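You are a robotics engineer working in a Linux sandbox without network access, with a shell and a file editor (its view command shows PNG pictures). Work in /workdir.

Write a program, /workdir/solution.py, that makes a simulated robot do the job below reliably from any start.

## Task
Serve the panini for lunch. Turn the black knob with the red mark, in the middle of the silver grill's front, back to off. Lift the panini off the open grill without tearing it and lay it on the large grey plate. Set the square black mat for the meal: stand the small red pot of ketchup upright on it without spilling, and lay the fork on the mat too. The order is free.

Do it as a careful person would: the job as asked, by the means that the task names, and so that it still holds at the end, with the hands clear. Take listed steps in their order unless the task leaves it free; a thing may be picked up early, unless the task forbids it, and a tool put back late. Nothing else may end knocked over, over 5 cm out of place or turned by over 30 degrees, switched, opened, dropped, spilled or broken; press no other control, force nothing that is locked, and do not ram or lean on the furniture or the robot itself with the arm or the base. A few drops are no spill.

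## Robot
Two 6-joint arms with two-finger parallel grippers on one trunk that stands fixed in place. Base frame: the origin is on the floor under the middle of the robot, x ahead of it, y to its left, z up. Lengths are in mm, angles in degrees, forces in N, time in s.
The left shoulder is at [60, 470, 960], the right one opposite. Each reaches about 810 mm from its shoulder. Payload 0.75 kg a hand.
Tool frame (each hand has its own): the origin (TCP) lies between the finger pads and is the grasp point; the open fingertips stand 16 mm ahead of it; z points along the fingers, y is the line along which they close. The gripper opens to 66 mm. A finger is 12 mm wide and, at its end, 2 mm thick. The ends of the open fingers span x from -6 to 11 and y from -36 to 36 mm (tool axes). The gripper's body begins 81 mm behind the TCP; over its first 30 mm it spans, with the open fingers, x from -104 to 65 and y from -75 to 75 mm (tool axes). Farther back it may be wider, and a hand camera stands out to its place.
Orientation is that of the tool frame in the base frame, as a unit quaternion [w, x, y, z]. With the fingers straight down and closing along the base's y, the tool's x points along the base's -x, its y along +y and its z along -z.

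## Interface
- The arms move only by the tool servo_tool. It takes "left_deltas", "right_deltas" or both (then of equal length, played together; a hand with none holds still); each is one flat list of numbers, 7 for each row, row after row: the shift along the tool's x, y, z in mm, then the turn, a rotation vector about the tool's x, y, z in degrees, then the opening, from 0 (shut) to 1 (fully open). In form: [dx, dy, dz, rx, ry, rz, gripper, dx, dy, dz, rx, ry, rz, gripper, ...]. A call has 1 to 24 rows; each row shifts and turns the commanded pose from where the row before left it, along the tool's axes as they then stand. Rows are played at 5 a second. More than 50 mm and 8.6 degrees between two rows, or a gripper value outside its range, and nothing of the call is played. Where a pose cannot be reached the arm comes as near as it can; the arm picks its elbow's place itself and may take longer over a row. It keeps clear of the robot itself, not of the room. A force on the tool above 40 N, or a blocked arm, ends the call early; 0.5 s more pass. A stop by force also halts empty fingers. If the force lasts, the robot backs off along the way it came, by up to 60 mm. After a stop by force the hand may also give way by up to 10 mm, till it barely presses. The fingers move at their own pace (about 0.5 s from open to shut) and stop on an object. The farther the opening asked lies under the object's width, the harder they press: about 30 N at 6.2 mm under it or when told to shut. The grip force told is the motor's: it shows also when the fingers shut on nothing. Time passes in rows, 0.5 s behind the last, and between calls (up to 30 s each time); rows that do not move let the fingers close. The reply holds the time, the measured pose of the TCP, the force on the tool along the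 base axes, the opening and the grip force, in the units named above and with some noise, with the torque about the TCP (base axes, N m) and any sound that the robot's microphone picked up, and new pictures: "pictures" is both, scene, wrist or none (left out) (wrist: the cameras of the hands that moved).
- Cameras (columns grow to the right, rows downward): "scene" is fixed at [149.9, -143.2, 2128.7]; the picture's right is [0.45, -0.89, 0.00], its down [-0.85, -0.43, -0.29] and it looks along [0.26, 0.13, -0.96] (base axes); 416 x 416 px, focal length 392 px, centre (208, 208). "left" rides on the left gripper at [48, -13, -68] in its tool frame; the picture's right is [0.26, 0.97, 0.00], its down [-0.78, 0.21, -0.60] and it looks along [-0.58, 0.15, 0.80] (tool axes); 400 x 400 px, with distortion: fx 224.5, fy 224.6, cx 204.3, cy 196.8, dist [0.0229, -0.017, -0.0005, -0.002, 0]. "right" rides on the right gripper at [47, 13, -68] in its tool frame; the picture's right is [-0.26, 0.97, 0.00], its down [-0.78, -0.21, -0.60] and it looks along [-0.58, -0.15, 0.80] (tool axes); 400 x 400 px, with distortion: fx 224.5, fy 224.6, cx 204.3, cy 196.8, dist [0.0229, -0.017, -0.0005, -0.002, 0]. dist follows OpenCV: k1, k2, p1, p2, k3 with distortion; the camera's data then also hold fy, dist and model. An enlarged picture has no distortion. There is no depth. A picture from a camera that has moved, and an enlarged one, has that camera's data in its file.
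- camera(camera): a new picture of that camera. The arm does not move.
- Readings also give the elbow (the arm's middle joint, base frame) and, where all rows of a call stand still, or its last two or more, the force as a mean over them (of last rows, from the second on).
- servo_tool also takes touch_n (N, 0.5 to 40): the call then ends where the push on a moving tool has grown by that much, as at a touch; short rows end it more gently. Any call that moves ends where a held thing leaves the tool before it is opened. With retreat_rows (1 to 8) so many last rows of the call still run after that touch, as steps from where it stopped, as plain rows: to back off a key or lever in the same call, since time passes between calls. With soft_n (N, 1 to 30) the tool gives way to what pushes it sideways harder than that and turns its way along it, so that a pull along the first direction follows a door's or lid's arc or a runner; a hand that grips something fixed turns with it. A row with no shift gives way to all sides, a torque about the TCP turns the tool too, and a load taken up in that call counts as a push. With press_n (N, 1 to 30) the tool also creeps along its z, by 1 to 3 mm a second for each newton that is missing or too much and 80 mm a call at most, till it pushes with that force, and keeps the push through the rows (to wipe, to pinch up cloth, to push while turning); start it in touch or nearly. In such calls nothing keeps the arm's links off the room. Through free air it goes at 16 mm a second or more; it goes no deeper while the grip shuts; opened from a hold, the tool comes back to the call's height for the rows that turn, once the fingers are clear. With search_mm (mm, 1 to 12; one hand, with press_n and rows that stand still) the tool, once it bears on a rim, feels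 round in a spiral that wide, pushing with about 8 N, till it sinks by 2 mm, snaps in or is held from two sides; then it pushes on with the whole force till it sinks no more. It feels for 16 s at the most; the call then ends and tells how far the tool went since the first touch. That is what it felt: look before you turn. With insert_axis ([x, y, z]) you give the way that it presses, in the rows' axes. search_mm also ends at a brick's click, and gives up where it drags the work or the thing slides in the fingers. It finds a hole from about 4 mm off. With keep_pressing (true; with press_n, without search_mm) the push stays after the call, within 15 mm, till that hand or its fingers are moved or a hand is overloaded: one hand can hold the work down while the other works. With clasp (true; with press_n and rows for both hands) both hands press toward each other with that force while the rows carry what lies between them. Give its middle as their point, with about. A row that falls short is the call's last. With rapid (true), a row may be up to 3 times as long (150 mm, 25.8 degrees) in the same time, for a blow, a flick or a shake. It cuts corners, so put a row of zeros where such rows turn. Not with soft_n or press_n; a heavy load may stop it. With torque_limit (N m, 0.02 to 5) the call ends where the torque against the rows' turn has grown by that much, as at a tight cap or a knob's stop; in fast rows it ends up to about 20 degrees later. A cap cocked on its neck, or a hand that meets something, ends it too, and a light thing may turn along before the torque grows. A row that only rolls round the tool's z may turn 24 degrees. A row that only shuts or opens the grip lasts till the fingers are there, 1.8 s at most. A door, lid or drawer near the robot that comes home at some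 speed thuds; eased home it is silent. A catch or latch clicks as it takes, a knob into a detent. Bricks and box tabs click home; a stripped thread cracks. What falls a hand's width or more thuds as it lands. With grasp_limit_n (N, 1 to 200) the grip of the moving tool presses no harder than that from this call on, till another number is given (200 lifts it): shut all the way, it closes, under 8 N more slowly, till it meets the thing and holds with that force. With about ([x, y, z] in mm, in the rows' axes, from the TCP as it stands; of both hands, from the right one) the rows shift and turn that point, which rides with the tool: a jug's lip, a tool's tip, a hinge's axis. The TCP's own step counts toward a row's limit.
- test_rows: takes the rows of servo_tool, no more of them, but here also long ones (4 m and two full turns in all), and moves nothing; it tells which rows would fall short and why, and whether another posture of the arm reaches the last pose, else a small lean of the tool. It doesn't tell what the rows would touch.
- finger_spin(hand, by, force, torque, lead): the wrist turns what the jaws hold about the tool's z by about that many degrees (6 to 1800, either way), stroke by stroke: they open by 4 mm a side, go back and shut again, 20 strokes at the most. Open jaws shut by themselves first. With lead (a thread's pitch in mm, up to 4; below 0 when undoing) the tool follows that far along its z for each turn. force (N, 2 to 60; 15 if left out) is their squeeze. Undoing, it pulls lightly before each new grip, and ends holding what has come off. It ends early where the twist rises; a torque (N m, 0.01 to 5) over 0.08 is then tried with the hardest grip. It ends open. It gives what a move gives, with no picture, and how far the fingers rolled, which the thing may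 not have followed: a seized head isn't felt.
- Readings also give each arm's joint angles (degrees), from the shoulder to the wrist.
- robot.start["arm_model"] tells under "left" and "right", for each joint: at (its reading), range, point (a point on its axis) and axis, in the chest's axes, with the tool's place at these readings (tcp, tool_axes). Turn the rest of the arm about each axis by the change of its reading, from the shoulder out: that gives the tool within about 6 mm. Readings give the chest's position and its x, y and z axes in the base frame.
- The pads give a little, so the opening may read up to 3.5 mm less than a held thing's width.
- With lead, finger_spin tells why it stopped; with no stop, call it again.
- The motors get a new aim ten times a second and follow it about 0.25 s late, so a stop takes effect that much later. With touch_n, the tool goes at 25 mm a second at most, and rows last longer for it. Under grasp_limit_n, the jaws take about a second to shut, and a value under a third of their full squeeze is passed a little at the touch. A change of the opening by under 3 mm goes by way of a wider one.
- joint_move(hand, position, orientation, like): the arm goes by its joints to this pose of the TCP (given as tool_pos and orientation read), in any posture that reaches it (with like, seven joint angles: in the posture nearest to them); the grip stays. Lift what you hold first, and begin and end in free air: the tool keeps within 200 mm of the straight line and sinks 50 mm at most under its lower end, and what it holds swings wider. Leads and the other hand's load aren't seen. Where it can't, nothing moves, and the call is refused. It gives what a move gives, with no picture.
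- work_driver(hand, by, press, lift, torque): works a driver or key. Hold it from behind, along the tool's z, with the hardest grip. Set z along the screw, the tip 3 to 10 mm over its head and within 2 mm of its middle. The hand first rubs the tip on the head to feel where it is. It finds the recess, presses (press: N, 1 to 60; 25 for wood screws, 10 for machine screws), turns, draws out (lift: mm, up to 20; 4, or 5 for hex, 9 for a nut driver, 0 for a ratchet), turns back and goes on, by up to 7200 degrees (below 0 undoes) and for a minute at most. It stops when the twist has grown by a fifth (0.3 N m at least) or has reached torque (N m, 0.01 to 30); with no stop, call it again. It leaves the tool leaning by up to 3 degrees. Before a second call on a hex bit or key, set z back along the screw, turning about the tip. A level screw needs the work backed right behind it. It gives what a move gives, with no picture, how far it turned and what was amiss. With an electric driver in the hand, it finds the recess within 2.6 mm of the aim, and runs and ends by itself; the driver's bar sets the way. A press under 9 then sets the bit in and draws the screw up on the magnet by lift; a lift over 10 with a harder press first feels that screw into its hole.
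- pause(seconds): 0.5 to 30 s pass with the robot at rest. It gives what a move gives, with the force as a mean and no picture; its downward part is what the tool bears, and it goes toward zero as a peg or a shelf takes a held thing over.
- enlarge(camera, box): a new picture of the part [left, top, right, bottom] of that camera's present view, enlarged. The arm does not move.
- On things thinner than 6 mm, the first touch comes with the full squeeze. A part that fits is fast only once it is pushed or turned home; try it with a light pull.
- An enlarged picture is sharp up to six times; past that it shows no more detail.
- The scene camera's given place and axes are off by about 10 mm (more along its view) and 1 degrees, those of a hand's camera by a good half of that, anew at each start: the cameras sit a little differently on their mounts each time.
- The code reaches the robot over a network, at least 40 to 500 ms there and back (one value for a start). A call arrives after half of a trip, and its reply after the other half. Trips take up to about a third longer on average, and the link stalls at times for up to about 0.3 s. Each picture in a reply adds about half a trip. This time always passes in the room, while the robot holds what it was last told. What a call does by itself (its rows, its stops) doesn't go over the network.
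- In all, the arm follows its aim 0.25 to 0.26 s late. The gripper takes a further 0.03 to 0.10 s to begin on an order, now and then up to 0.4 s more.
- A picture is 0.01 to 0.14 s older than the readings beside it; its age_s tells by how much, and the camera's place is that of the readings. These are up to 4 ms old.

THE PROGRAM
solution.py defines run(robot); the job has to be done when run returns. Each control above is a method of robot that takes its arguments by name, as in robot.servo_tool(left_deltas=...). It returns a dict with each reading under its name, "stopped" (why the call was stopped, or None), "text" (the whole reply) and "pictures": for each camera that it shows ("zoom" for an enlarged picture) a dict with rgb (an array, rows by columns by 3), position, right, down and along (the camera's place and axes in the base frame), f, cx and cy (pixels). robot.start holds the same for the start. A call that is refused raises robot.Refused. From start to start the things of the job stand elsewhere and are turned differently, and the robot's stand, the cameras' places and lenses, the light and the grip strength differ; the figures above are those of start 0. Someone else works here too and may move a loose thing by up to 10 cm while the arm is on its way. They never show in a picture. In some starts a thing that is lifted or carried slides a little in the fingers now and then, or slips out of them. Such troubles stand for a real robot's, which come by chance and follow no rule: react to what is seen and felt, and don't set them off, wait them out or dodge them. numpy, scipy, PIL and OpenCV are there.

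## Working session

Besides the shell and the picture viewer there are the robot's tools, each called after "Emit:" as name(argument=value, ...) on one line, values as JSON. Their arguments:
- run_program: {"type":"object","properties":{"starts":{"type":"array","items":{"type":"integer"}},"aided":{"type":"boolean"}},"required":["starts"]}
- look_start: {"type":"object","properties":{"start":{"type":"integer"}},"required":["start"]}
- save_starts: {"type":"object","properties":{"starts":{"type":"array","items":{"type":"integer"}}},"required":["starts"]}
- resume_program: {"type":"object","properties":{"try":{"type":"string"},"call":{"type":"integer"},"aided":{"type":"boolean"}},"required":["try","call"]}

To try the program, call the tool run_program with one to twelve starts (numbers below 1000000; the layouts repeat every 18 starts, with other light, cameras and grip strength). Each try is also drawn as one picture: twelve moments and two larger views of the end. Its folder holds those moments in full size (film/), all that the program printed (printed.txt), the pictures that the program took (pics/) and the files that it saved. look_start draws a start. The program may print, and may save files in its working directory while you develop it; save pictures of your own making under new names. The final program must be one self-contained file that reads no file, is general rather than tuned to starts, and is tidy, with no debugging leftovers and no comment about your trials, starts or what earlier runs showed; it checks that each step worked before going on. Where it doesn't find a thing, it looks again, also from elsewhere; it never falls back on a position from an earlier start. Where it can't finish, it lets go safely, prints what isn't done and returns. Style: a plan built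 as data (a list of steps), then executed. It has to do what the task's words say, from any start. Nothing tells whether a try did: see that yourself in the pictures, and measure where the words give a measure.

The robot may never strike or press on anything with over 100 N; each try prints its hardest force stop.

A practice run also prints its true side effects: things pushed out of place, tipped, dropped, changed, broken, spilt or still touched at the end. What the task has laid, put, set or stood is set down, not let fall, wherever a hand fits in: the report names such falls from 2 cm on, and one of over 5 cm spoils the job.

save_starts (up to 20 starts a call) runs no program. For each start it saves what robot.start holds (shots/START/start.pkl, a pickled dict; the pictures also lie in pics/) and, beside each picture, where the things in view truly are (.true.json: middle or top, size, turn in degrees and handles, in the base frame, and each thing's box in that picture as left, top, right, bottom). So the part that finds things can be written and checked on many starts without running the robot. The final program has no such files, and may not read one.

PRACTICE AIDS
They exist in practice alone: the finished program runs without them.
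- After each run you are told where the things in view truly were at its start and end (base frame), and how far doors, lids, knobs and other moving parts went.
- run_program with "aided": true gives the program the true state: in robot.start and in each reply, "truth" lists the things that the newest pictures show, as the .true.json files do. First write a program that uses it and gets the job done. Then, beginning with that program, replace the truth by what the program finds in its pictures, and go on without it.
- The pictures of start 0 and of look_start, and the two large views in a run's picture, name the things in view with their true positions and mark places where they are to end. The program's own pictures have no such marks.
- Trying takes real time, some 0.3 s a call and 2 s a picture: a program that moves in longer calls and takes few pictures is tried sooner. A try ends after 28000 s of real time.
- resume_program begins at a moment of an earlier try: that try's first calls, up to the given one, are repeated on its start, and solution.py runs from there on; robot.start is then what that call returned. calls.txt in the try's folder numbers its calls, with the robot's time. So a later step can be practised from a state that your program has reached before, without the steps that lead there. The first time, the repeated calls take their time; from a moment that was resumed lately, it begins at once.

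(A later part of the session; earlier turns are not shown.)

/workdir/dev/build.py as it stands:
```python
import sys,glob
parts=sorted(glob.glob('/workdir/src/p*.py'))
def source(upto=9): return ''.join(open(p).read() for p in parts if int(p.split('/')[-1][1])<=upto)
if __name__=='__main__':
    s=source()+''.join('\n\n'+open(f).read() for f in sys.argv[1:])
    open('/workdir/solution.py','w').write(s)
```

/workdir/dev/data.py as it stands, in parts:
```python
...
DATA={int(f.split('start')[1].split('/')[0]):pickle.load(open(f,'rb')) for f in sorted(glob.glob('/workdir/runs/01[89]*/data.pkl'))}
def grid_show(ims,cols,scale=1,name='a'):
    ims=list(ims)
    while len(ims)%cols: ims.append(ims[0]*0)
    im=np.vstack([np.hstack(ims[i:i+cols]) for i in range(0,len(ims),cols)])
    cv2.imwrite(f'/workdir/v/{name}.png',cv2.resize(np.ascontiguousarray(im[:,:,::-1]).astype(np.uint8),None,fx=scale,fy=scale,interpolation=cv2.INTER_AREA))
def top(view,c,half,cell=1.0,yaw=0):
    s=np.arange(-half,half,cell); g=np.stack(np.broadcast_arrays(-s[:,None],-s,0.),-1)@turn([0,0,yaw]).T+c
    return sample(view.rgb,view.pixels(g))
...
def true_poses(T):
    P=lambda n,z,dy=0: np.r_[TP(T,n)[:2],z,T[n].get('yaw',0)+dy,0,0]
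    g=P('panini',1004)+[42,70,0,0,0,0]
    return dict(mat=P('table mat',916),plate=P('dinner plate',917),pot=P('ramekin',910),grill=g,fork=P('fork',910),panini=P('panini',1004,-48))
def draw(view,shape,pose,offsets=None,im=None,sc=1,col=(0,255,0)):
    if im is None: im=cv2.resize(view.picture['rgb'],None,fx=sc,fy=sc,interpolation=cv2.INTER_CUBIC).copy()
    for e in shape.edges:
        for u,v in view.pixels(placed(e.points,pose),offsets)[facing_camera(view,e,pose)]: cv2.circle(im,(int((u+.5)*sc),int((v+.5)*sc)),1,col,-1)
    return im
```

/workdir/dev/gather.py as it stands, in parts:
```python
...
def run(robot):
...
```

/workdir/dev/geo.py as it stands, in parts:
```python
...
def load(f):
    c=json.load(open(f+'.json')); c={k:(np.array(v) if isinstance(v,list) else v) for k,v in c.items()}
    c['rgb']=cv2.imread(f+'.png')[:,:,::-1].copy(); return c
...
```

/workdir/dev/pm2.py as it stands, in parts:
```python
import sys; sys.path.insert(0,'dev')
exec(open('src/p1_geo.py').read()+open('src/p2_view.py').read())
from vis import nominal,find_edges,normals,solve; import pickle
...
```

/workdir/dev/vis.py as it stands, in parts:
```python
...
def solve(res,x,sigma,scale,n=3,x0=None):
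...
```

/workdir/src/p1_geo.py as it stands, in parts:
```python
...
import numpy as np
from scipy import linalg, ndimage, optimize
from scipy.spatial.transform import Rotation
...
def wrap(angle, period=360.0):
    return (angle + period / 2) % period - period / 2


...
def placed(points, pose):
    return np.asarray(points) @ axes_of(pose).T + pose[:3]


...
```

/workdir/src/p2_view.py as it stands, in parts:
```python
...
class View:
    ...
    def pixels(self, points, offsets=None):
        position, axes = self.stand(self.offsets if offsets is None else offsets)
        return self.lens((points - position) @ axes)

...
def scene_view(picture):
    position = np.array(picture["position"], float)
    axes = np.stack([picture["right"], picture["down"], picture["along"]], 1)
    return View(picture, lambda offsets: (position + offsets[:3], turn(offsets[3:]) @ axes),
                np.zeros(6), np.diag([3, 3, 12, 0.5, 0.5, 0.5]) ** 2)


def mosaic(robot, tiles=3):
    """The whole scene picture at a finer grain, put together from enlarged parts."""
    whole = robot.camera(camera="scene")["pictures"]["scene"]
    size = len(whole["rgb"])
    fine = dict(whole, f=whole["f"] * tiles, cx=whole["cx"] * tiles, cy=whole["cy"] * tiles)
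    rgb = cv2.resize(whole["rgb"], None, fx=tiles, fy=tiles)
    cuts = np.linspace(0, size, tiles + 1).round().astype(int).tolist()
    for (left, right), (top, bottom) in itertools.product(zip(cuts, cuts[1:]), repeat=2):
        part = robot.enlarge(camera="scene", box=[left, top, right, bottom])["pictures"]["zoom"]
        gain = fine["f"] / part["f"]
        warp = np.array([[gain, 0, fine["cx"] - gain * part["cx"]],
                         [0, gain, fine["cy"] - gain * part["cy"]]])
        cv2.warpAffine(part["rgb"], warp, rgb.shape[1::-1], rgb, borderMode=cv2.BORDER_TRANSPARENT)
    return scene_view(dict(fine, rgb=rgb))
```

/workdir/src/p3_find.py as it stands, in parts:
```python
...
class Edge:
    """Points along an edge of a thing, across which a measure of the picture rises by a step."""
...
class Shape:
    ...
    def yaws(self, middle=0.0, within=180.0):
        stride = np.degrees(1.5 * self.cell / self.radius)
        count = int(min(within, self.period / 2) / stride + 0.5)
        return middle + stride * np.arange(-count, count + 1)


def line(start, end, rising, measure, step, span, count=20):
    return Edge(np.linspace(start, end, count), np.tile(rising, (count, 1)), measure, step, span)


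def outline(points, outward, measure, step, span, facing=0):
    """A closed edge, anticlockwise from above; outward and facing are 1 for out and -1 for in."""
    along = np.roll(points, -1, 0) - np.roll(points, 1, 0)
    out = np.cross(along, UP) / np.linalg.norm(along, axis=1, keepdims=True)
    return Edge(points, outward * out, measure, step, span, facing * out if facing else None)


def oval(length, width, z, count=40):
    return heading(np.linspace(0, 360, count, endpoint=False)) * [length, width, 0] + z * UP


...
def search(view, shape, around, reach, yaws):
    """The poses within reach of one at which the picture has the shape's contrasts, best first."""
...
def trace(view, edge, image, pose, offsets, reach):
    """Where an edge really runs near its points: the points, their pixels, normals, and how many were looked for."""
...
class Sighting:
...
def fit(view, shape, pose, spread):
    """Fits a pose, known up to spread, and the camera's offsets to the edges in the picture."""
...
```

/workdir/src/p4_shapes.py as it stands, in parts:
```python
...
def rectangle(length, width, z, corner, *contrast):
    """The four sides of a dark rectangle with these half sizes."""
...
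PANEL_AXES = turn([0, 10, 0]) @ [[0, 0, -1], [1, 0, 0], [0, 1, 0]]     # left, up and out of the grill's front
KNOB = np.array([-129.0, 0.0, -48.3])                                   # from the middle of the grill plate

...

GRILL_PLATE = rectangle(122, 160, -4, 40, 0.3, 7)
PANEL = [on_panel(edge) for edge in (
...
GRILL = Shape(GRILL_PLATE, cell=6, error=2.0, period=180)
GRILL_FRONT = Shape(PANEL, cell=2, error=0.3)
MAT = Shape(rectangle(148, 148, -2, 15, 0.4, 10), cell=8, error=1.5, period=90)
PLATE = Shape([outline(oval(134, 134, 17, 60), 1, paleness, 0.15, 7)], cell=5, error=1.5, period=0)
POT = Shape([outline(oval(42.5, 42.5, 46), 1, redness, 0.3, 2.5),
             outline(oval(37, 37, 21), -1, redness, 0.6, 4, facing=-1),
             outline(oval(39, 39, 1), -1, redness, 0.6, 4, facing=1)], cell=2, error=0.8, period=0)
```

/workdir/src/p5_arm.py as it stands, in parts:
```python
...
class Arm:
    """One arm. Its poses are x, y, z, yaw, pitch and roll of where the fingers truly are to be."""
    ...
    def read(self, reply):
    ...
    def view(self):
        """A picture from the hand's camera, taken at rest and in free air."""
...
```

View /workdir/v/a.png

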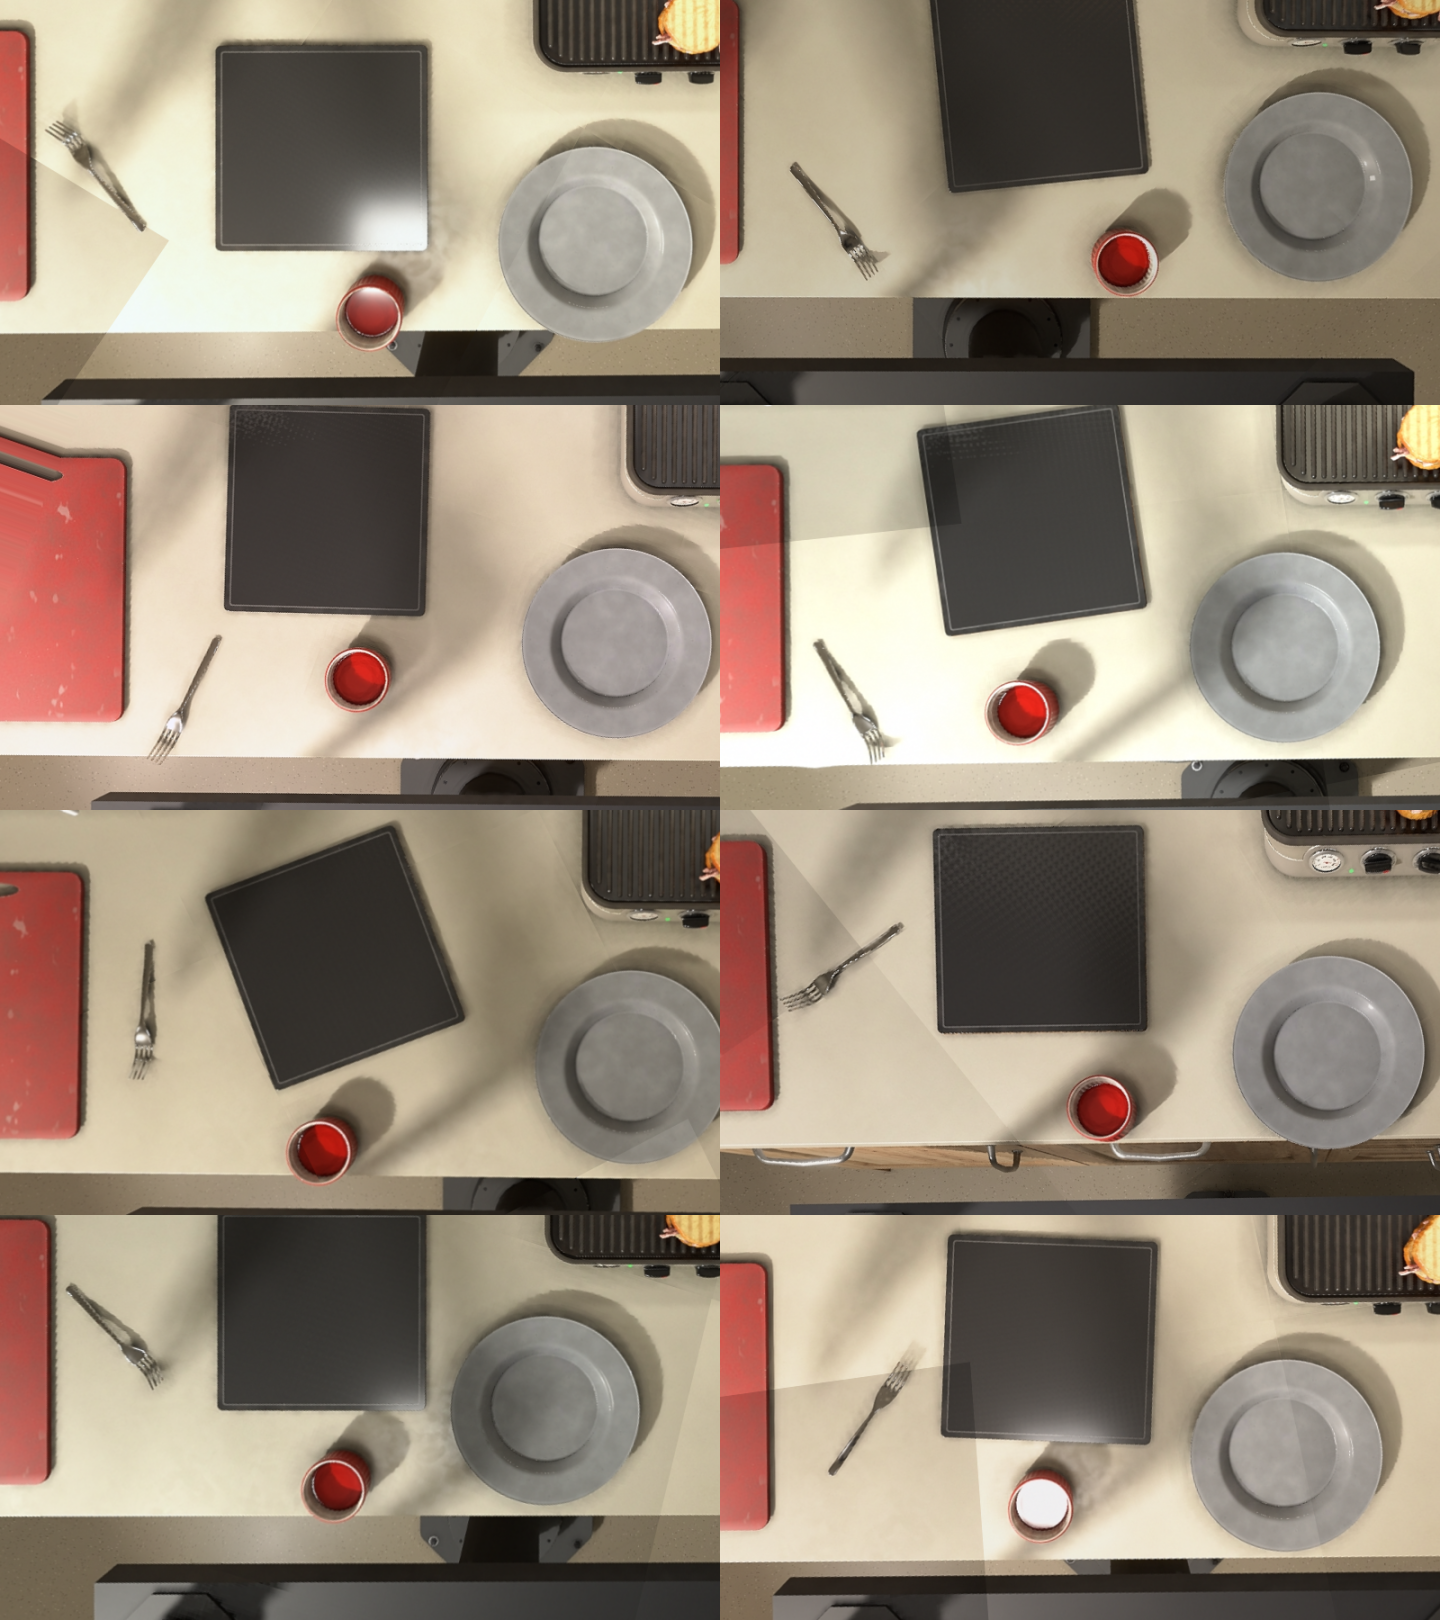

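```bash
cd /workdir; python - <<'E'
p='src/p2_view.py'; s=open(p).read()
s=s.replace("""        cv2.warpAffine(part["rgb"], warp, rgb.shape[1::-1], rgb, borderMode=cv2.BORDER_TRANSPARENT)
""","""        exposure = whole["rgb"][top:bottom, left:right].mean((0, 1)) / (part["rgb"].mean((0, 1)) + 0.1)
        tile = (part["rgb"] * exposure).clip(0, 255).astype(np.uint8)
        cv2.warpAffine(tile, warp, rgb.shape[1::-1], rgb, borderMode=cv2.BORDER_TRANSPARENT)
""")
open(p,'w').write(s)
E
sed -i 's/MAT = Shape(rectangle(148, 148, -2, 15, 0.4, 10), cell=8, error=1.5, period=90)/MAT = Shape(rectangle(150, 146, -2, 15, 0.4, 10), cell=8, error=1.2, period=180)/' src/p4_shapes.py
cat > dev/bundle.py <<'E'
exec(open('dev/data.py').read())
from vis import solve
def shapes(m):
    return dict(mat=rectangle(m[0],m[1],-2,15,.4,10),plate=[outline(oval(m[2],m[2],17,60),1,paleness,.15,7)],
      pot=[outline(oval(m[3],m[3],46),1,redness,.3,2.5),outline(oval(m[4],m[4],m[5]),-1,redness,.6,4,facing=-1),outline(oval(m[6],m[6],1),-1,redness,.6,4,facing=1)],
      grill=[Edge(e.points+[m[9],m[10],0],e.rising,e.measure,e.step,e.span) for e in rectangle(m[7],m[8],-4,40,.3,7)])
m0=np.array([150,146,134,42.5,37,21,39,122,160,0,0.])
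SH=dict(mat=MAT,plate=PLATE,pot=POT,grill=GRILL)
V=[];X=[]
for k,d in DATA.items():
    v=scene_view(d['mosaic']); tp=true_poses(d['T']); A=[];B=[]
    for n,sh in SH.items():
        pk=search(v,sh,tp[n],50,[tp[n][3]]); s=fit(v,sh,pk[0][1],[20,20,.5,1,.1,.1]); A.append(tp[n][:3]);B.append(v.pixels(s.pose[:3],s.offsets))
    X.append(solve(lambda x:(v.pixels(np.array(A),x)-B).ravel()/2,np.zeros(6),[10,10,20,1,1,1],10)); V.append((v,tp))
par=np.r_[m0,np.ravel(X)]
for reach in (6,4,3):
    S=shapes(par[:11]); Q=[]
    for i,(v,tp) in enumerate(V):
        for n in S:
            for j,e in enumerate(S[n]):
                p,q,nr,_=trace(v,e,e.measure(v.rgb),tp[n],par[11+6*i:17+6*i],reach)
                if len(p): Q.append((i,n,j,[int(np.argmin(abs(e.points-x).sum(1))) for x in p],q,nr))
    def res(par):
        S=shapes(par[:11]); return np.concatenate([((V[i][0].pixels(placed(S[n][j].points[ix],V[i][1][n]),par[11+6*i:17+6*i])-q)*nr).sum(1) for i,n,j,ix,q,nr in Q])/2
    par=solve(res,par,np.r_[[4]*11,np.tile([10,10,20,1,1,1],len(V))],.5,2,np.r_[m0,np.zeros(6*len(V))]); print(par[:11],np.median(abs(res(par)))*2)
print(par[11:].reshape(-1,6)); pickle.dump(dict(zip(DATA,par[11:].reshape(-1,6))),open('dev/sceneoff.pkl','wb'))
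ims=[]
for i,(v,tp) in enumerate(V):
    v.offsets=par[11+6*i:17+6*i]; im=np.ascontiguousarray(top(v,tp['panini'][:3]+[0,0,38],100,.5,-48))
    for g in range(0,400,40): im[g,::4]=(0,255,255); im[::4,g]=(0,255,255)
    ims.append(im)
grid_show(ims,4)
E
python dev/bundle.py
```

```text
[150.2 145.3 134.8  42.7  37.9  19.3  41.8 120.3 158.8  -6.5  -1.1] 0.2916534736843013
[150.1 145.1 135.2  42.6  37.9  19.   41.8 120.  158.8  -8.   -1.2] 0.2772309545115334
[150.  145.  135.4  42.6  38.   19.   41.9 120.  158.8  -8.3  -1. ] 0.2699523326178419
[[ -1.5  -2.  -23.5   0.   -0.9  -0.5]
 [-10.7   7.3  -7.1  -0.9   0.5   0.3]
 [ -1.7   0.1  -5.1   0.1  -0.6   0.4]
 [ -0.6  10.   -1.5  -1.2  -0.5  -0.7]
 [  3.6  11.8 -18.4   0.3  -1.2   0.4]
 [  1.3   1.   -6.1   0.1   1.5  -0.8]
 [-10.4   6.8  -0.4  -0.6   0.2   0. ]
 [ -4.4  -1.5 -16.5   0.3   0.1  -0.7]]
```

View /workdir/v/a.png

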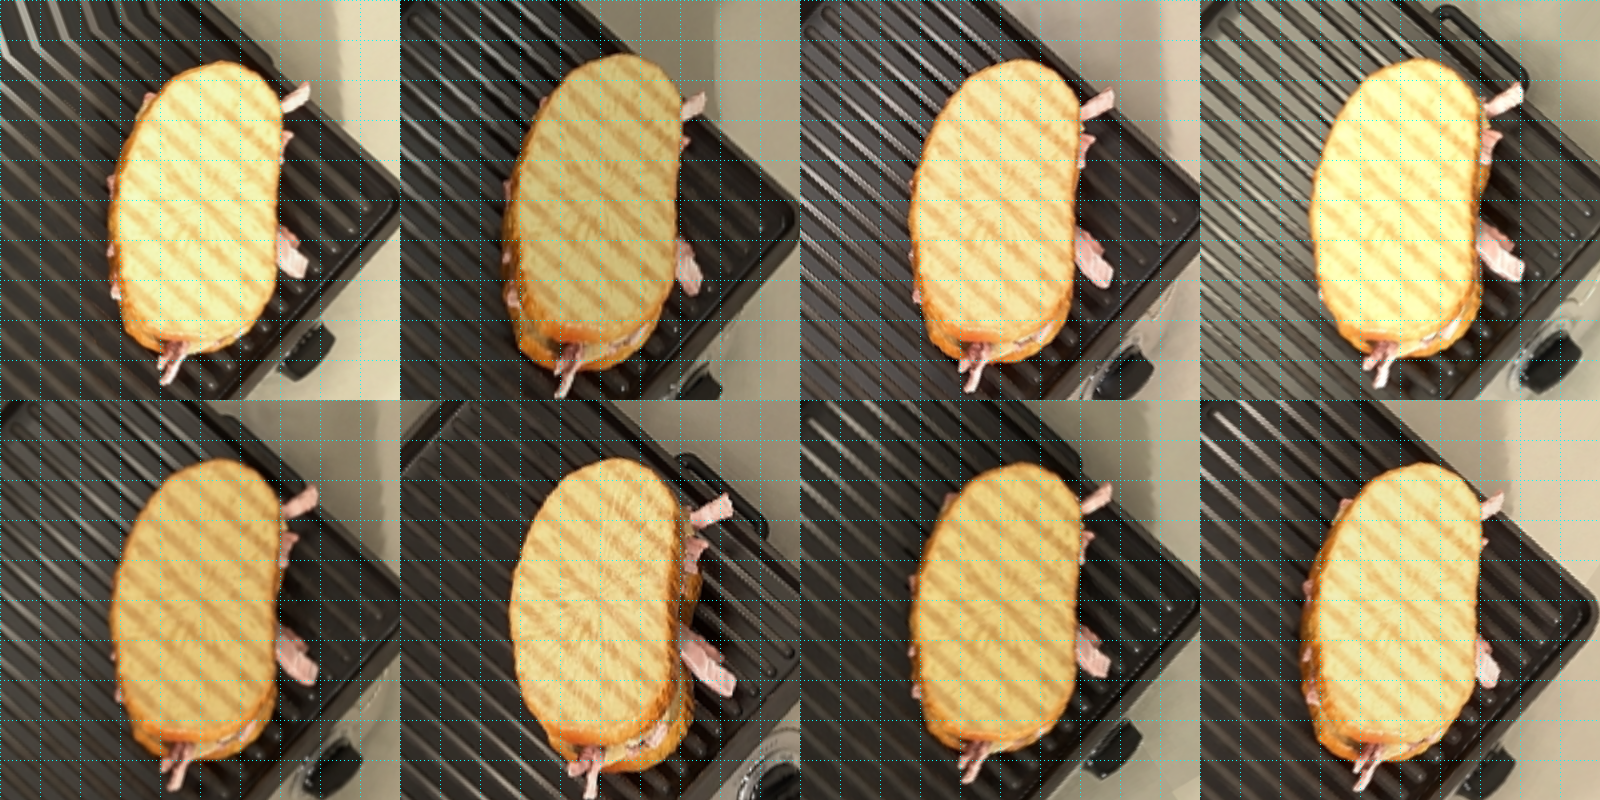

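```bash
cd /workdir; python - <<'E'
p='src/p4_shapes.py'; s=open(p).read()
s=s.replace("rectangle(150, 146,","rectangle(150, 145,").replace("oval(134, 134, 17","oval(135, 135, 17").replace("oval(37, 37, 21)","oval(38, 38, 19)").replace("oval(39, 39, 1)","oval(40, 40, 2)").replace("rectangle(122, 160,","rectangle(119.5, 159,").replace("[-129.0, 0.0, -48.3]","[-122.0, 1.0, -48.3]")
s+='''
BREAD = np.array([[70, -9], [64, 12], [45, 30], [17, 40], [-10, 43], [-35, 41], [-57, 35], [-68, 20], [-69, 0],
                  [-62, -20], [-47, -33], [-25, -37], [0, -38], [25, -39], [50, -38], [65, -27]], float)


def slice_edge(z, facing):
    points = signal.resample(BREAD, 48)
    return outline(np.c_[points, np.full(48, z)], -1, warmth, 0.3, 5, facing)


PANINI = Shape([slice_edge(37, facing=-1), slice_edge(6, facing=1)], cell=3, error=2.0)


def fork_edges(side):
    runs = [([-92, 13, 3], [30, 13, 12], [0, -1, 0], 13, 12), ([48, 20, 4], [92, 20, 17], [0, -1, 0], 12, 6),
            ([-104, 2, 3], [-104, 3, 3], [1, 0, 0], 12, 2), ([103, 3, 18], [103, 9, 18], [-1, 0, 0], 12, 2)]
    return [line(*(np.array(run[:3]) * [1, side, 1]), thinness, 0.3, *run[3:]) for run in runs]


FORK = Shape(fork_edges(-1) + fork_edges(1), cell=2, error=None)
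'''
open(p,'w').write(s)
E
sed -i 's/^from scipy import linalg, ndimage, optimize/from scipy import linalg, ndimage, optimize, signal/' src/p1_geo.py
cat >> dev/data.py <<'E'
class Fake:
    def __init__(s,start): s.start=start
    def pause(s,**k): pass
    def camera(s,camera): return dict(pictures={camera:s.pic})
def replay(d):
    r=Fake(d['start']); A={h:Arm(r,h) for h in('left','right')}
    for a in A.values(): a.read=lambda x:None; a.synced=True
    for e in d['D']:
        a=A[e['h']]; a.joints=e['q']; a.opening=e['w']; r.pic=e['pic']; yield a,e,a.view()
E
cat > dev/t1.py <<'E'
exec(open('dev/data.py').read())
SH=dict(mat=MAT,plate=PLATE,pot=POT,grill=GRILL,knob=GRILL_FRONT,panini=PANINI,fork=FORK)
ims={}
for k,d in DATA.items():
    tp=true_poses(d['T']); tp['grill']=tp['knob']=tp['grill']-[7,1,0,0,0,0]; print(k); v=scene_view(d['mosaic'])
    for n in('panini','fork'):
        sh=SH[n];t=time.time(); pk=search(v,sh,np.r_[580,0,tp[n][2],0,0,0],[330,700],sh.yaws()); print('  scene',n,'%.1fs %.2f %.2f'%(time.time()-t,pk[0][0],pk[1][0]),wrap(pk[0][1]-tp[n])[[0,1,3]],pk[1][1][:2])
    for a,e,v in replay(d):
        n=e['tag'];sh=SH[n]; t=time.time()
        pk=search(v,sh,tp[n],110 if n not in('knob','grill') else 40,sh.yaws(tp[n][3],180 if n=='fork' else 10 if n in('knob','grill') else 30))
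        if sh.error:
            s=fit(v,sh,pk[0][1],[30,30,1,(1.5 if n in('knob','grill') else 10) if sh.period else 1e-3,.3,.3]) 
            if n not in ('panini',): a.offsets,a.doubt=s.offsets,s.doubt
        else: s=Sighting(pk[0][1],0,a.offsets,a.doubt)
        print('  %-6s %.1fs %.2f %.2f sup %.2f'%(n,time.time()-t,pk[0][0],pk[1][0] if len(pk)>1 else 0,s.support),wrap(s.pose-tp[n])[:4],s.offsets)
        ims.setdefault(n,[]).append(draw(v,sh,s.pose,s.offsets))
pickle.dump(ims,open('/tmp/ims.pkl','wb'))
E
python dev/t1.py
```

```text
18
  scene panini 0.7s 0.84 0.72 [-14.    8.   14.1] [439. 696.]
  scene fork 4.4s 0.79 0.79 [-32.    8.    0.5] [620. 580.]
  mat    0.0s 0.62 0.00 sup 1.00 [ 1.4  1.1  0.2 -2. ] [-0.4 -0.5  0.8  1.  -2.4  0.5]
  fork   0.4s 0.74 0.69 sup 0.00 [-12.   92.    0.  -45.9] [-0.4 -0.5  0.8  1.  -2.4  0.5]
  fork   0.4s 0.83 0.72 sup 0.00 [104.   94.    0.  -45.9] [-0.4 -0.5  0.8  1.  -2.4  0.5]
  fork   0.4s 0.86 0.72 sup 0.00 [104.   94.    0.  145.2] [-0.4 -0.5  0.8  1.  -2.4  0.5]
  pot    0.0s 0.80 0.11 sup 0.84 [2.4 5.1 0.2 0. ] [-0.3 -0.7  1.4  0.9 -3.1  0.5]
  pot    0.0s 0.72 0.08 sup 0.81 [ 2.5  5.6  0.1 -0. ] [-0.3 -0.8  1.6  0.8 -3.5  0.4]
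  pot    0.0s 0.53 0.13 sup 0.82 [3.6 5.7 0.2 0. ] [-0.2 -0.8  1.7  0.7 -3.8  0.5]
  plate  0.0s 0.63 0.00 sup 0.93 [-5.1 -5.4  0.   0. ] [ 1.7  0.   0.1 -4.9  0.  -3.1]
  grill  0.1s 0.58 0.00 sup 0.94 [11.   5.2 -0.1  2.5] [ 1.5 -0.2  0.3 -4.4 -0.4 -1.3]
  knob   0.1s 0.86 0.00 sup 0.88 [-1.5 13.7  0.   2.1] [ 1.7 -0.2  0.6 -4.1 -1.1 -0.1]
  knob   0.1s 0.65 0.00 sup 0.88 [-1.7  7.4  0.1  1.5] [ 1.6 -0.1  0.5 -4.  -0.9  0.3]
  panini 0.0s 0.68 0.34 sup 0.64 [ 24.8   4.5  -0.3 -21. ] [ 1.3 -0.2  0.4 -3.3 -1.4  0.3]
  panini 0.0s 0.73 0.30 sup 0.71 [ 16.5  -2.1  -0.2 -13.7] [ 1.6 -0.2  0.5 -3.9 -0.9  0.1]
33
  scene panini 0.3s 1.00 1.00 [-11.   98.  -16.4] [400. -63.]
  scene fork 4.2s 0.92 0.75 [25.  14.   2.3] [484. 430.]
  mat    0.0s 0.70 0.00 sup 1.00 [-8.5 -8.5  0.1 -4.2] [-0.4  0.1  0.1  1.1 -0.1  0.9]
  fork   0.4s 0.60 0.37 sup 0.00 [-8. -6.  0. -3.] [-0.4  0.1  0.1  1.1 -0.1  0.9]
  fork   0.4s 0.65 0.55 sup 0.00 [ 0. -2.  0. -3.] [-0.4  0.1  0.1  1.1 -0.1  0.9]
  fork   0.4s 0.64 0.64 sup 0.00 [ 0.  0.  0. -3.] [-0.4  0.1  0.1  1.1 -0.1  0.9]
  pot    0.0s 0.76 0.18 sup 0.93 [-10.6  -0.7   0.3  -0. ] [-0.4  0.2  0.4  1.2 -0.4  0.9]
  pot    0.0s 0.58 0.12 sup 0.75 [-6.4  6.8  0.5  0. ] [-0.4  0.3  0.7  1.  -1.   0.3]
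  pot    0.0s 0.35 0.11 sup 0.65 [-5.   8.4 -0.1 -0. ] [-0.1  0.3  0.7  0.3 -0.6 -1. ]
  plate  0.0s 0.72 0.00 sup 0.94 [-1.  -0.8  0.3 -0. ] [ 0.2 -0.2  1.3 -0.7 -0.6 -0.5]
  grill  0.0s 0.64 0.00 sup 0.87 [12.4  3.  -0.2 -0.2] [ 0.2 -0.5  1.4 -0.4 -0.5 -0.6]
  knob   0.1s 0.78 0.00 sup 0.82 [-3.6 -0.9 -0.  -1.3] [ 0.1 -0.5  1.4 -0.2 -0.5 -0.3]
  knob   0.1s 0.59 0.00 sup 0.84 [-6.1 -4.   0.1 -0.8] [-0.2 -0.4  1.3 -0.3 -0.4 -0.4]
  panini 0.0s 0.69 0.43 sup 0.75 [ 4.5  6.8 -0.1 22.3] [-0.2 -0.4  1.3 -0.3 -0.5 -0.4]
  panini 0.0s 0.81 0.46 sup 0.89 [30.6 -4.7 -0.3 -2.5] [-0.4 -0.6  1.4  0.3 -0.9 -0. ]
19
  scene panini 0.3s 1.00 1.00 [ -21.  -155.    78.5] [337. 150.]
  scene fork 4.1s 0.85 0.81 [  34.   116.  -149.6] [340. 428.]
  mat    0.0s 0.58 0.00 sup 1.00 [-1.6  0.3  0.1 -0.9] [-1.   0.1  0.3  2.9 -0.1  1.7]
  fork   0.4s 0.74 0.67 sup 0.00 [-2.  -2.   0.  -1.5] [-1.   0.1  0.3  2.9 -0.1  1.7]
  fork   0.4s 0.62 0.53 sup 0.00 [-6.  0.  0.  0.] [-1.   0.1  0.3  2.9 -0.1  1.7]
  fork   0.4s 0.49 0.00 sup 0.00 [-14.   2.   0.   0.] [-1.   0.1  0.3  2.9 -0.1  1.7]
  pot    0.0s 0.66 0.09 sup 0.80 [-3.2  3.8  0.2 -0. ] [-1.1 -0.1  0.9  3.2 -0.6  1.8]
  pot    0.0s 0.53 0.08 sup 0.73 [-4.1  3.9  0.1 -0. ] [-1.  -0.3  1.1  2.9 -1.1  1.6]
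  pot    0.0s 0.46 0.15 sup 0.70 [-3.5  4.   0.4 -0. ] [-0.9 -0.4  1.6  2.6 -1.9  1.4]
  plate  0.0s 0.80 0.00 sup 0.96 [ -0.7 -12.2   0.    0. ] [ 0.9 -0.2  0.2 -2.6 -0.8 -1.4]
  grill  0.0s 0.63 0.00 sup 0.92 [15.6 -4.4 -0.3  0.2] [ 0.8 -0.7  0.7 -2.5 -1.5  0.1]
  knob   0.1s 0.87 0.00 sup 0.81 [ 1.  12.1  0.2  1.5] [ 1.  -0.8  1.3 -2.2 -2.4  0.5]
  knob   0.1s 0.63 0.00 sup 0.89 [-1.2 11.   0.3  1.1] [ 1.1 -0.6  1.3 -2.4 -2.6  0.7]
  panini 0.0s 0.69 0.37 sup 0.71 [ 28.8   2.5  -0.2 -22.1] [ 0.8 -0.7  1.2 -1.7 -3.   0.8]
  panini 0.0s 0.72 0.35 sup 0.85 [40.3  7.4 -0.2 -2.4] [ 0.7 -0.8  1.4 -1.4 -3.1  1. ]
23
  scene panini 0.6s 0.98 0.73 [-9.  18.  -2.9] [850. 276.]
  scene fork 4.8s 0.84 0.80 [-25.   18.    1.9] [ 748. -396.]
  mat    0.1s 0.62 0.00 sup 1.00 [ 0.5  0.   0.1 -0.6] [-0.9  0.1  0.4  2.6 -0.2  1.6]
  fork   0.5s 0.81 0.77 sup 0.00 [0.  6.  0.  1.5] [-0.9  0.1  0.4  2.6 -0.2  1.6]
  fork   0.5s 0.75 0.73 sup 0.00 [2.  4.  0.  1.5] [-0.9  0.1  0.4  2.6 -0.2  1.6]
  fork   0.5s 0.69 0.65 sup 0.00 [ 58.   92.    0.  -25.2] [-0.9  0.1  0.4  2.6 -0.2  1.6]
  pot    0.0s 0.67 0.09 sup 0.79 [-1.4  3.6  0.2  0. ] [-0.9 -0.4  1.3  2.6 -0.8  1.5]
  pot    0.0s 0.55 0.15 sup 0.86 [-3.6  3.7  0.2 -0. ] [-0.7 -0.7  1.8  2.1 -1.9  2. ]
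  pot    0.0s 0.48 0.15 sup 0.84 [-4.   3.9  0.3  0. ] [-0.6 -0.9  2.2  1.8 -2.7  2.1]
  plate  0.0s 0.74 0.00 sup 0.91 [  6.  -13.2   0.   -0. ] [ 0.7 -0.1  0.1 -2.  -0.5 -1.2]
  grill  0.0s 0.64 0.00 sup 0.82 [-7.3 -9.3 -0.2 -0.5] [ 0.5 -0.1 -0.3 -1.4  0.3 -0.8]
  knob   0.1s 0.76 0.00 sup 0.86 [ 1.4  1.8  0.2 -0.1] [ 0.3 -0.2  0.3 -0.6 -0.6 -1. ]
  knob   0.1s 0.56 0.00 sup 0.92 [-0.1  0.2  0.1 -0.4] [ 0.3 -0.1  0.3 -0.6 -0.4 -0.9]
  panini 0.0s 0.79 0.32 sup 0.78 [-5.8  2.5 -0.2 -4.6] [ 0.2 -0.1  0.1 -0.4 -0.3 -0.9]
  panini 0.0s 0.79 0.42 sup 0.78 [-2.1 -0.8 -0.2 -2.4] [ 0.4 -0.1  0.2 -0.9 -0.3 -1.5]
24
  scene panini 0.3s 1.00 1.00 [-96.  162.   88.7] [265. 195.]
  scene fork 4.5s 0.89 0.83 [-18.  -11.   -0.3] [ 734. -448.]
  mat    0.0s 0.74 0.00 sup 0.98 [-1.5 -3.9  0.1 -1.3] [ 0.4  0.1  0.2 -1.3  0.1 -0.8]
  fork   0.4s 0.75 0.74 sup 0.00 [-56.   84.    0.    7.4] [ 0.4  0.1  0.2 -1.3  0.1 -0.8]
  fork   0.4s 0.61 0.58 sup 0.00 [-8. -4.  0. -3.] [ 0.4  0.1  0.2 -1.3  0.1 -0.8]
  fork   0.4s 0.62 0.48 sup 0.00 [-10.   -4.    0.   -4.4] [ 0.4  0.1  0.2 -1.3  0.1 -0.8]
  pot    0.0s 0.66 0.11 sup 0.80 [-2.9 -0.2  0.1 -0. ] [ 0.5 -0.1  0.7 -1.4 -0.4 -0.9]
  pot    0.0s 0.64 0.18 sup 0.93 [-3.4  0.8  0.2  0. ] [ 0.6 -0.4  1.1 -1.9 -1.1 -0.6]
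  pot    0.0s 0.49 0.15 sup 0.82 [-2.9  1.3  0.3 -0. ] [ 0.8 -0.6  1.6 -2.2 -1.9 -0.7]
  plate  0.0s 0.68 0.00 sup 0.96 [ 0.1 -7.1  0.2  0. ] [ 0.4 -0.1  0.6 -1.1 -0.5 -0.6]
  grill  0.0s 0.58 0.00 sup 0.82 [-13.3   8.6   0.1   1.9] [ 0.2  0.1  0.3 -0.5  0.  -1.3]
  knob   0.2s 0.77 0.00 sup 0.72 [ 1.9 10.  -0.1  1.7] [ 0.5  0.   0.5 -0.5 -0.4 -0.2]
  knob   0.2s 0.55 0.00 sup 0.87 [-1.6  6.6 -0.   0.6] [ 0.4 -0.1  0.5 -0.1 -0.6  0.2]
  panini 0.0s 0.76 0.22 sup 0.76 [-8.2  4.9 -0.1  1.3] [ 0.4 -0.   0.5 -0.3 -0.4 -0.1]
  panini 0.0s 0.74 0.20 sup 0.78 [ 3.5  4.  -0.3 -6.4] [ 0.3 -0.2  0.5  0.3 -0.6 -0.1]
25
  scene panini 0.6s 0.99 0.63 [48.  -4.  -6.3] [262.  45.]
  scene fork 4.2s 0.87 0.83 [26.   1.   2.9] [ 892. -474.]
  mat    0.0s 0.62 0.00 sup 0.98 [4.3 6.2 0.1 1.9] [ 0.6 -0.2  0.4 -1.8 -1.  -1.2]
  fork   0.4s 0.72 0.65 sup 0.00 [  6.  -14.    0.    1.5] [ 0.6 -0.2  0.4 -1.8 -1.  -1.2]
  fork   0.4s 0.65 0.32 sup 0.00 [-2.  8.  0.  0.] [ 0.6 -0.2  0.4 -1.8 -1.  -1.2]
  fork   0.5s 0.64 0.00 sup 0.00 [ 24.  -28.    0.    1.5] [ 0.6 -0.2  0.4 -1.8 -1.  -1.2]
  pot    0.0s 0.74 0.11 sup 0.99 [ 4.5  6.   0.4 -0. ] [ 0.7 -0.5  1.2 -2.  -1.6 -1.3]
  pot    0.0s 0.74 0.18 sup 0.79 [ 3.   2.6  0.  -0. ] [ 0.7 -0.6  1.3 -2.1 -1.9 -1.2]
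  pot    0.0s 0.59 0.16 sup 0.73 [ 2.   1.3  0.1 -0. ] [ 0.8 -0.7  1.5 -2.2 -2.3 -1.2]
  plate  0.0s 0.51 0.00 sup 0.98 [-1.2  0.5  0.1 -0. ] [ 0.9  0.1  0.4 -2.8  0.5 -1.9]
  grill  0.0s 0.53 0.00 sup 0.79 [ 0.5  2.7 -0.1  2.5] [ 0.8 -0.   0.5 -2.2  0.4 -1.1]
  knob   0.2s 0.75 0.00 sup 0.82 [-3.6  6.2  0.1  0.6] [ 0.7  0.   0.6 -2.2  0.4 -2.5]
  knob   0.2s 0.46 0.00 sup 0.94 [-5.9  3.  -0.1  0.8] [ 0.6 -0.1  0.6 -1.9  0.6 -2.8]
  panini 0.1s 0.74 0.31 sup 0.81 [-11.2   0.    0.   -1.3] [ 0.8  0.   0.6 -2.3  1.  -2.8]
  panini 0.0s 0.66 0.47 sup 0.68 [-7.6 -3.7 -0.  -0.5] [ 0.9 -0.   0.6 -2.6  0.8 -3.3]
29
  scene panini 0.5s 0.95 0.65 [13.   6.   7.3] [448. 147.]
  scene fork 4.5s 0.97 0.87 [  36.    -3.  -134.6] [590. 536.]
  mat    0.1s 0.59 0.00 sup 0.95 [ 10.8 -12.    0.4  -4.1] [-1.2  0.2  0.9  3.3 -0.6  2. ]
  fork   0.3s 0.77 0.74 sup 0.00 [ 2. -4.  0. -3.] [-1.2  0.2  0.9  3.3 -0.6  2. ]
  fork   0.3s 0.79 0.00 sup 0.00 [ 68.   82.    0.  125.9] [-1.2  0.2  0.9  3.3 -0.6  2. ]
  fork   0.3s 0.75 0.44 sup 0.00 [ 82.   80.    0.  -45.9] [-1.2  0.2  0.9  3.3 -0.6  2. ]
  pot    0.0s 0.56 0.14 sup 0.86 [-10.2  -4.8   0.4  -0. ] [-1.1 -0.3  1.9  3.1 -0.9  1.8]
  pot    0.0s 0.49 0.14 sup 0.94 [-10.9   2.4   0.1   0. ] [-0.9 -0.4  2.2  2.6 -1.3  1.6]
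  pot    0.0s 0.39 0.10 sup 0.89 [-10.4   4.6   0.    0. ] [-0.8 -0.5  2.3  2.2 -1.6  1.3]
  plate  0.0s 0.75 0.00 sup 0.96 [ 0.6 -9.9  0.1  0. ] [ 0.3  0.   0.2 -0.8 -0.  -0.3]
  grill  0.0s 0.57 0.00 sup 0.90 [11.9 -2.7 -0.4  2.1] [ 0.2 -0.3  0.3 -0.4 -0.4 -0.7]
  knob   0.1s 0.79 0.00 sup 0.72 [1.5 9.2 0.1 1.4] [ 0.2 -0.3  0.8  0.2 -1.1 -0.1]
  knob   0.1s 0.61 0.00 sup 0.93 [-1.6  3.8  0.  -0.1] [ 0.  -0.3  0.8  0.7 -1.1  0.3]
  panini 0.0s 0.73 0.25 sup 0.83 [-7.3  3.6  0.1 -1.5] [ 0.1 -0.3  0.8  0.6 -0.6  0.6]
  panini 0.0s 0.72 0.21 sup 0.81 [ 1.7  2.5 -0.1 -5.8] [ 0.1 -0.4  0.8  0.8 -0.7  0.4]
32
  scene panini 0.4s 0.99 0.93 [  60.  -151.   -94.4] [ 724. -378.]
  scene fork 4.9s 0.91 0.80 [-3. -3. -1.] [596. 566.]
  mat    0.1s 0.63 0.00 sup 1.00 [-2.3 -3.9  0.2 -2.5] [-1.2 -0.   0.4  3.4 -0.6  2. ]
  fork   0.5s 0.74 0.18 sup 0.00 [-8.  -2.   0.  -4.4] [-1.2 -0.   0.4  3.4 -0.6  2. ]
  fork   0.6s 0.74 0.25 sup 0.00 [-8.   0.   0.  -1.5] [-1.2 -0.   0.4  3.4 -0.6  2. ]
  fork   0.7s 0.55 0.41 sup 0.00 [-16.    8.    0.   -1.5] [-1.2 -0.   0.4  3.4 -0.6  2. ]
  pot    0.0s 0.71 0.09 sup 0.79 [-4.9  2.   0.2 -0. ] [-1.2 -0.4  1.2  3.3 -1.4  1.8]
  pot    0.0s 0.56 0.16 sup 0.84 [-5.6  4.9  0.4  0. ] [-1.  -0.7  1.9  3.  -2.4  2.1]
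  pot    0.0s 0.46 0.14 sup 0.84 [-4.7  6.   0.5  0. ] [-0.9 -0.8  2.4  2.7 -3.4  2.2]
  plate  0.0s 0.84 0.00 sup 0.94 [ 2.2 -5.4  0.2 -0. ] [ 0.4 -0.2  0.7 -1.1 -0.6 -0.7]
  grill  0.0s 0.56 0.00 sup 0.80 [-18.4  14.9   0.3   6.7] [ 0.2  0.4  0.  -0.1  0.6 -2.7]
  knob   0.2s 0.64 0.00 sup 0.65 [ 0.5 29.3 -0.2  8.2] [ 0.7  0.2  0.1 -0.3  0.  -0.5]
  knob   0.1s 0.54 0.00 sup 0.97 [-5.  25.9  0.   3.7] [ 0.9 -0.   0.7  0.  -1.4  1. ]
  panini 0.0s 0.62 0.35 sup 0.62 [ 21.9  12.9  -0.2 -16.5] [ 0.7 -0.1  0.6  0.8 -1.6  1.3]
  panini 0.0s 0.64 0.44 sup 0.73 [12.1  7.1 -0.1 -4.6] [ 0.9 -0.1  0.7  0.  -1.3  0.9]
```

```bash
cd /workdir; python - <<'E'
exec(open('dev/data.py').read())
ims=pickle.load(open('/tmp/ims.pkl','rb'))
grid_show([i[:260] for i in ims['panini'][::2]+ims['pot'][1::3]+ims['pot'][2::3][:4]],4)
E
```

```text
(no output)
```

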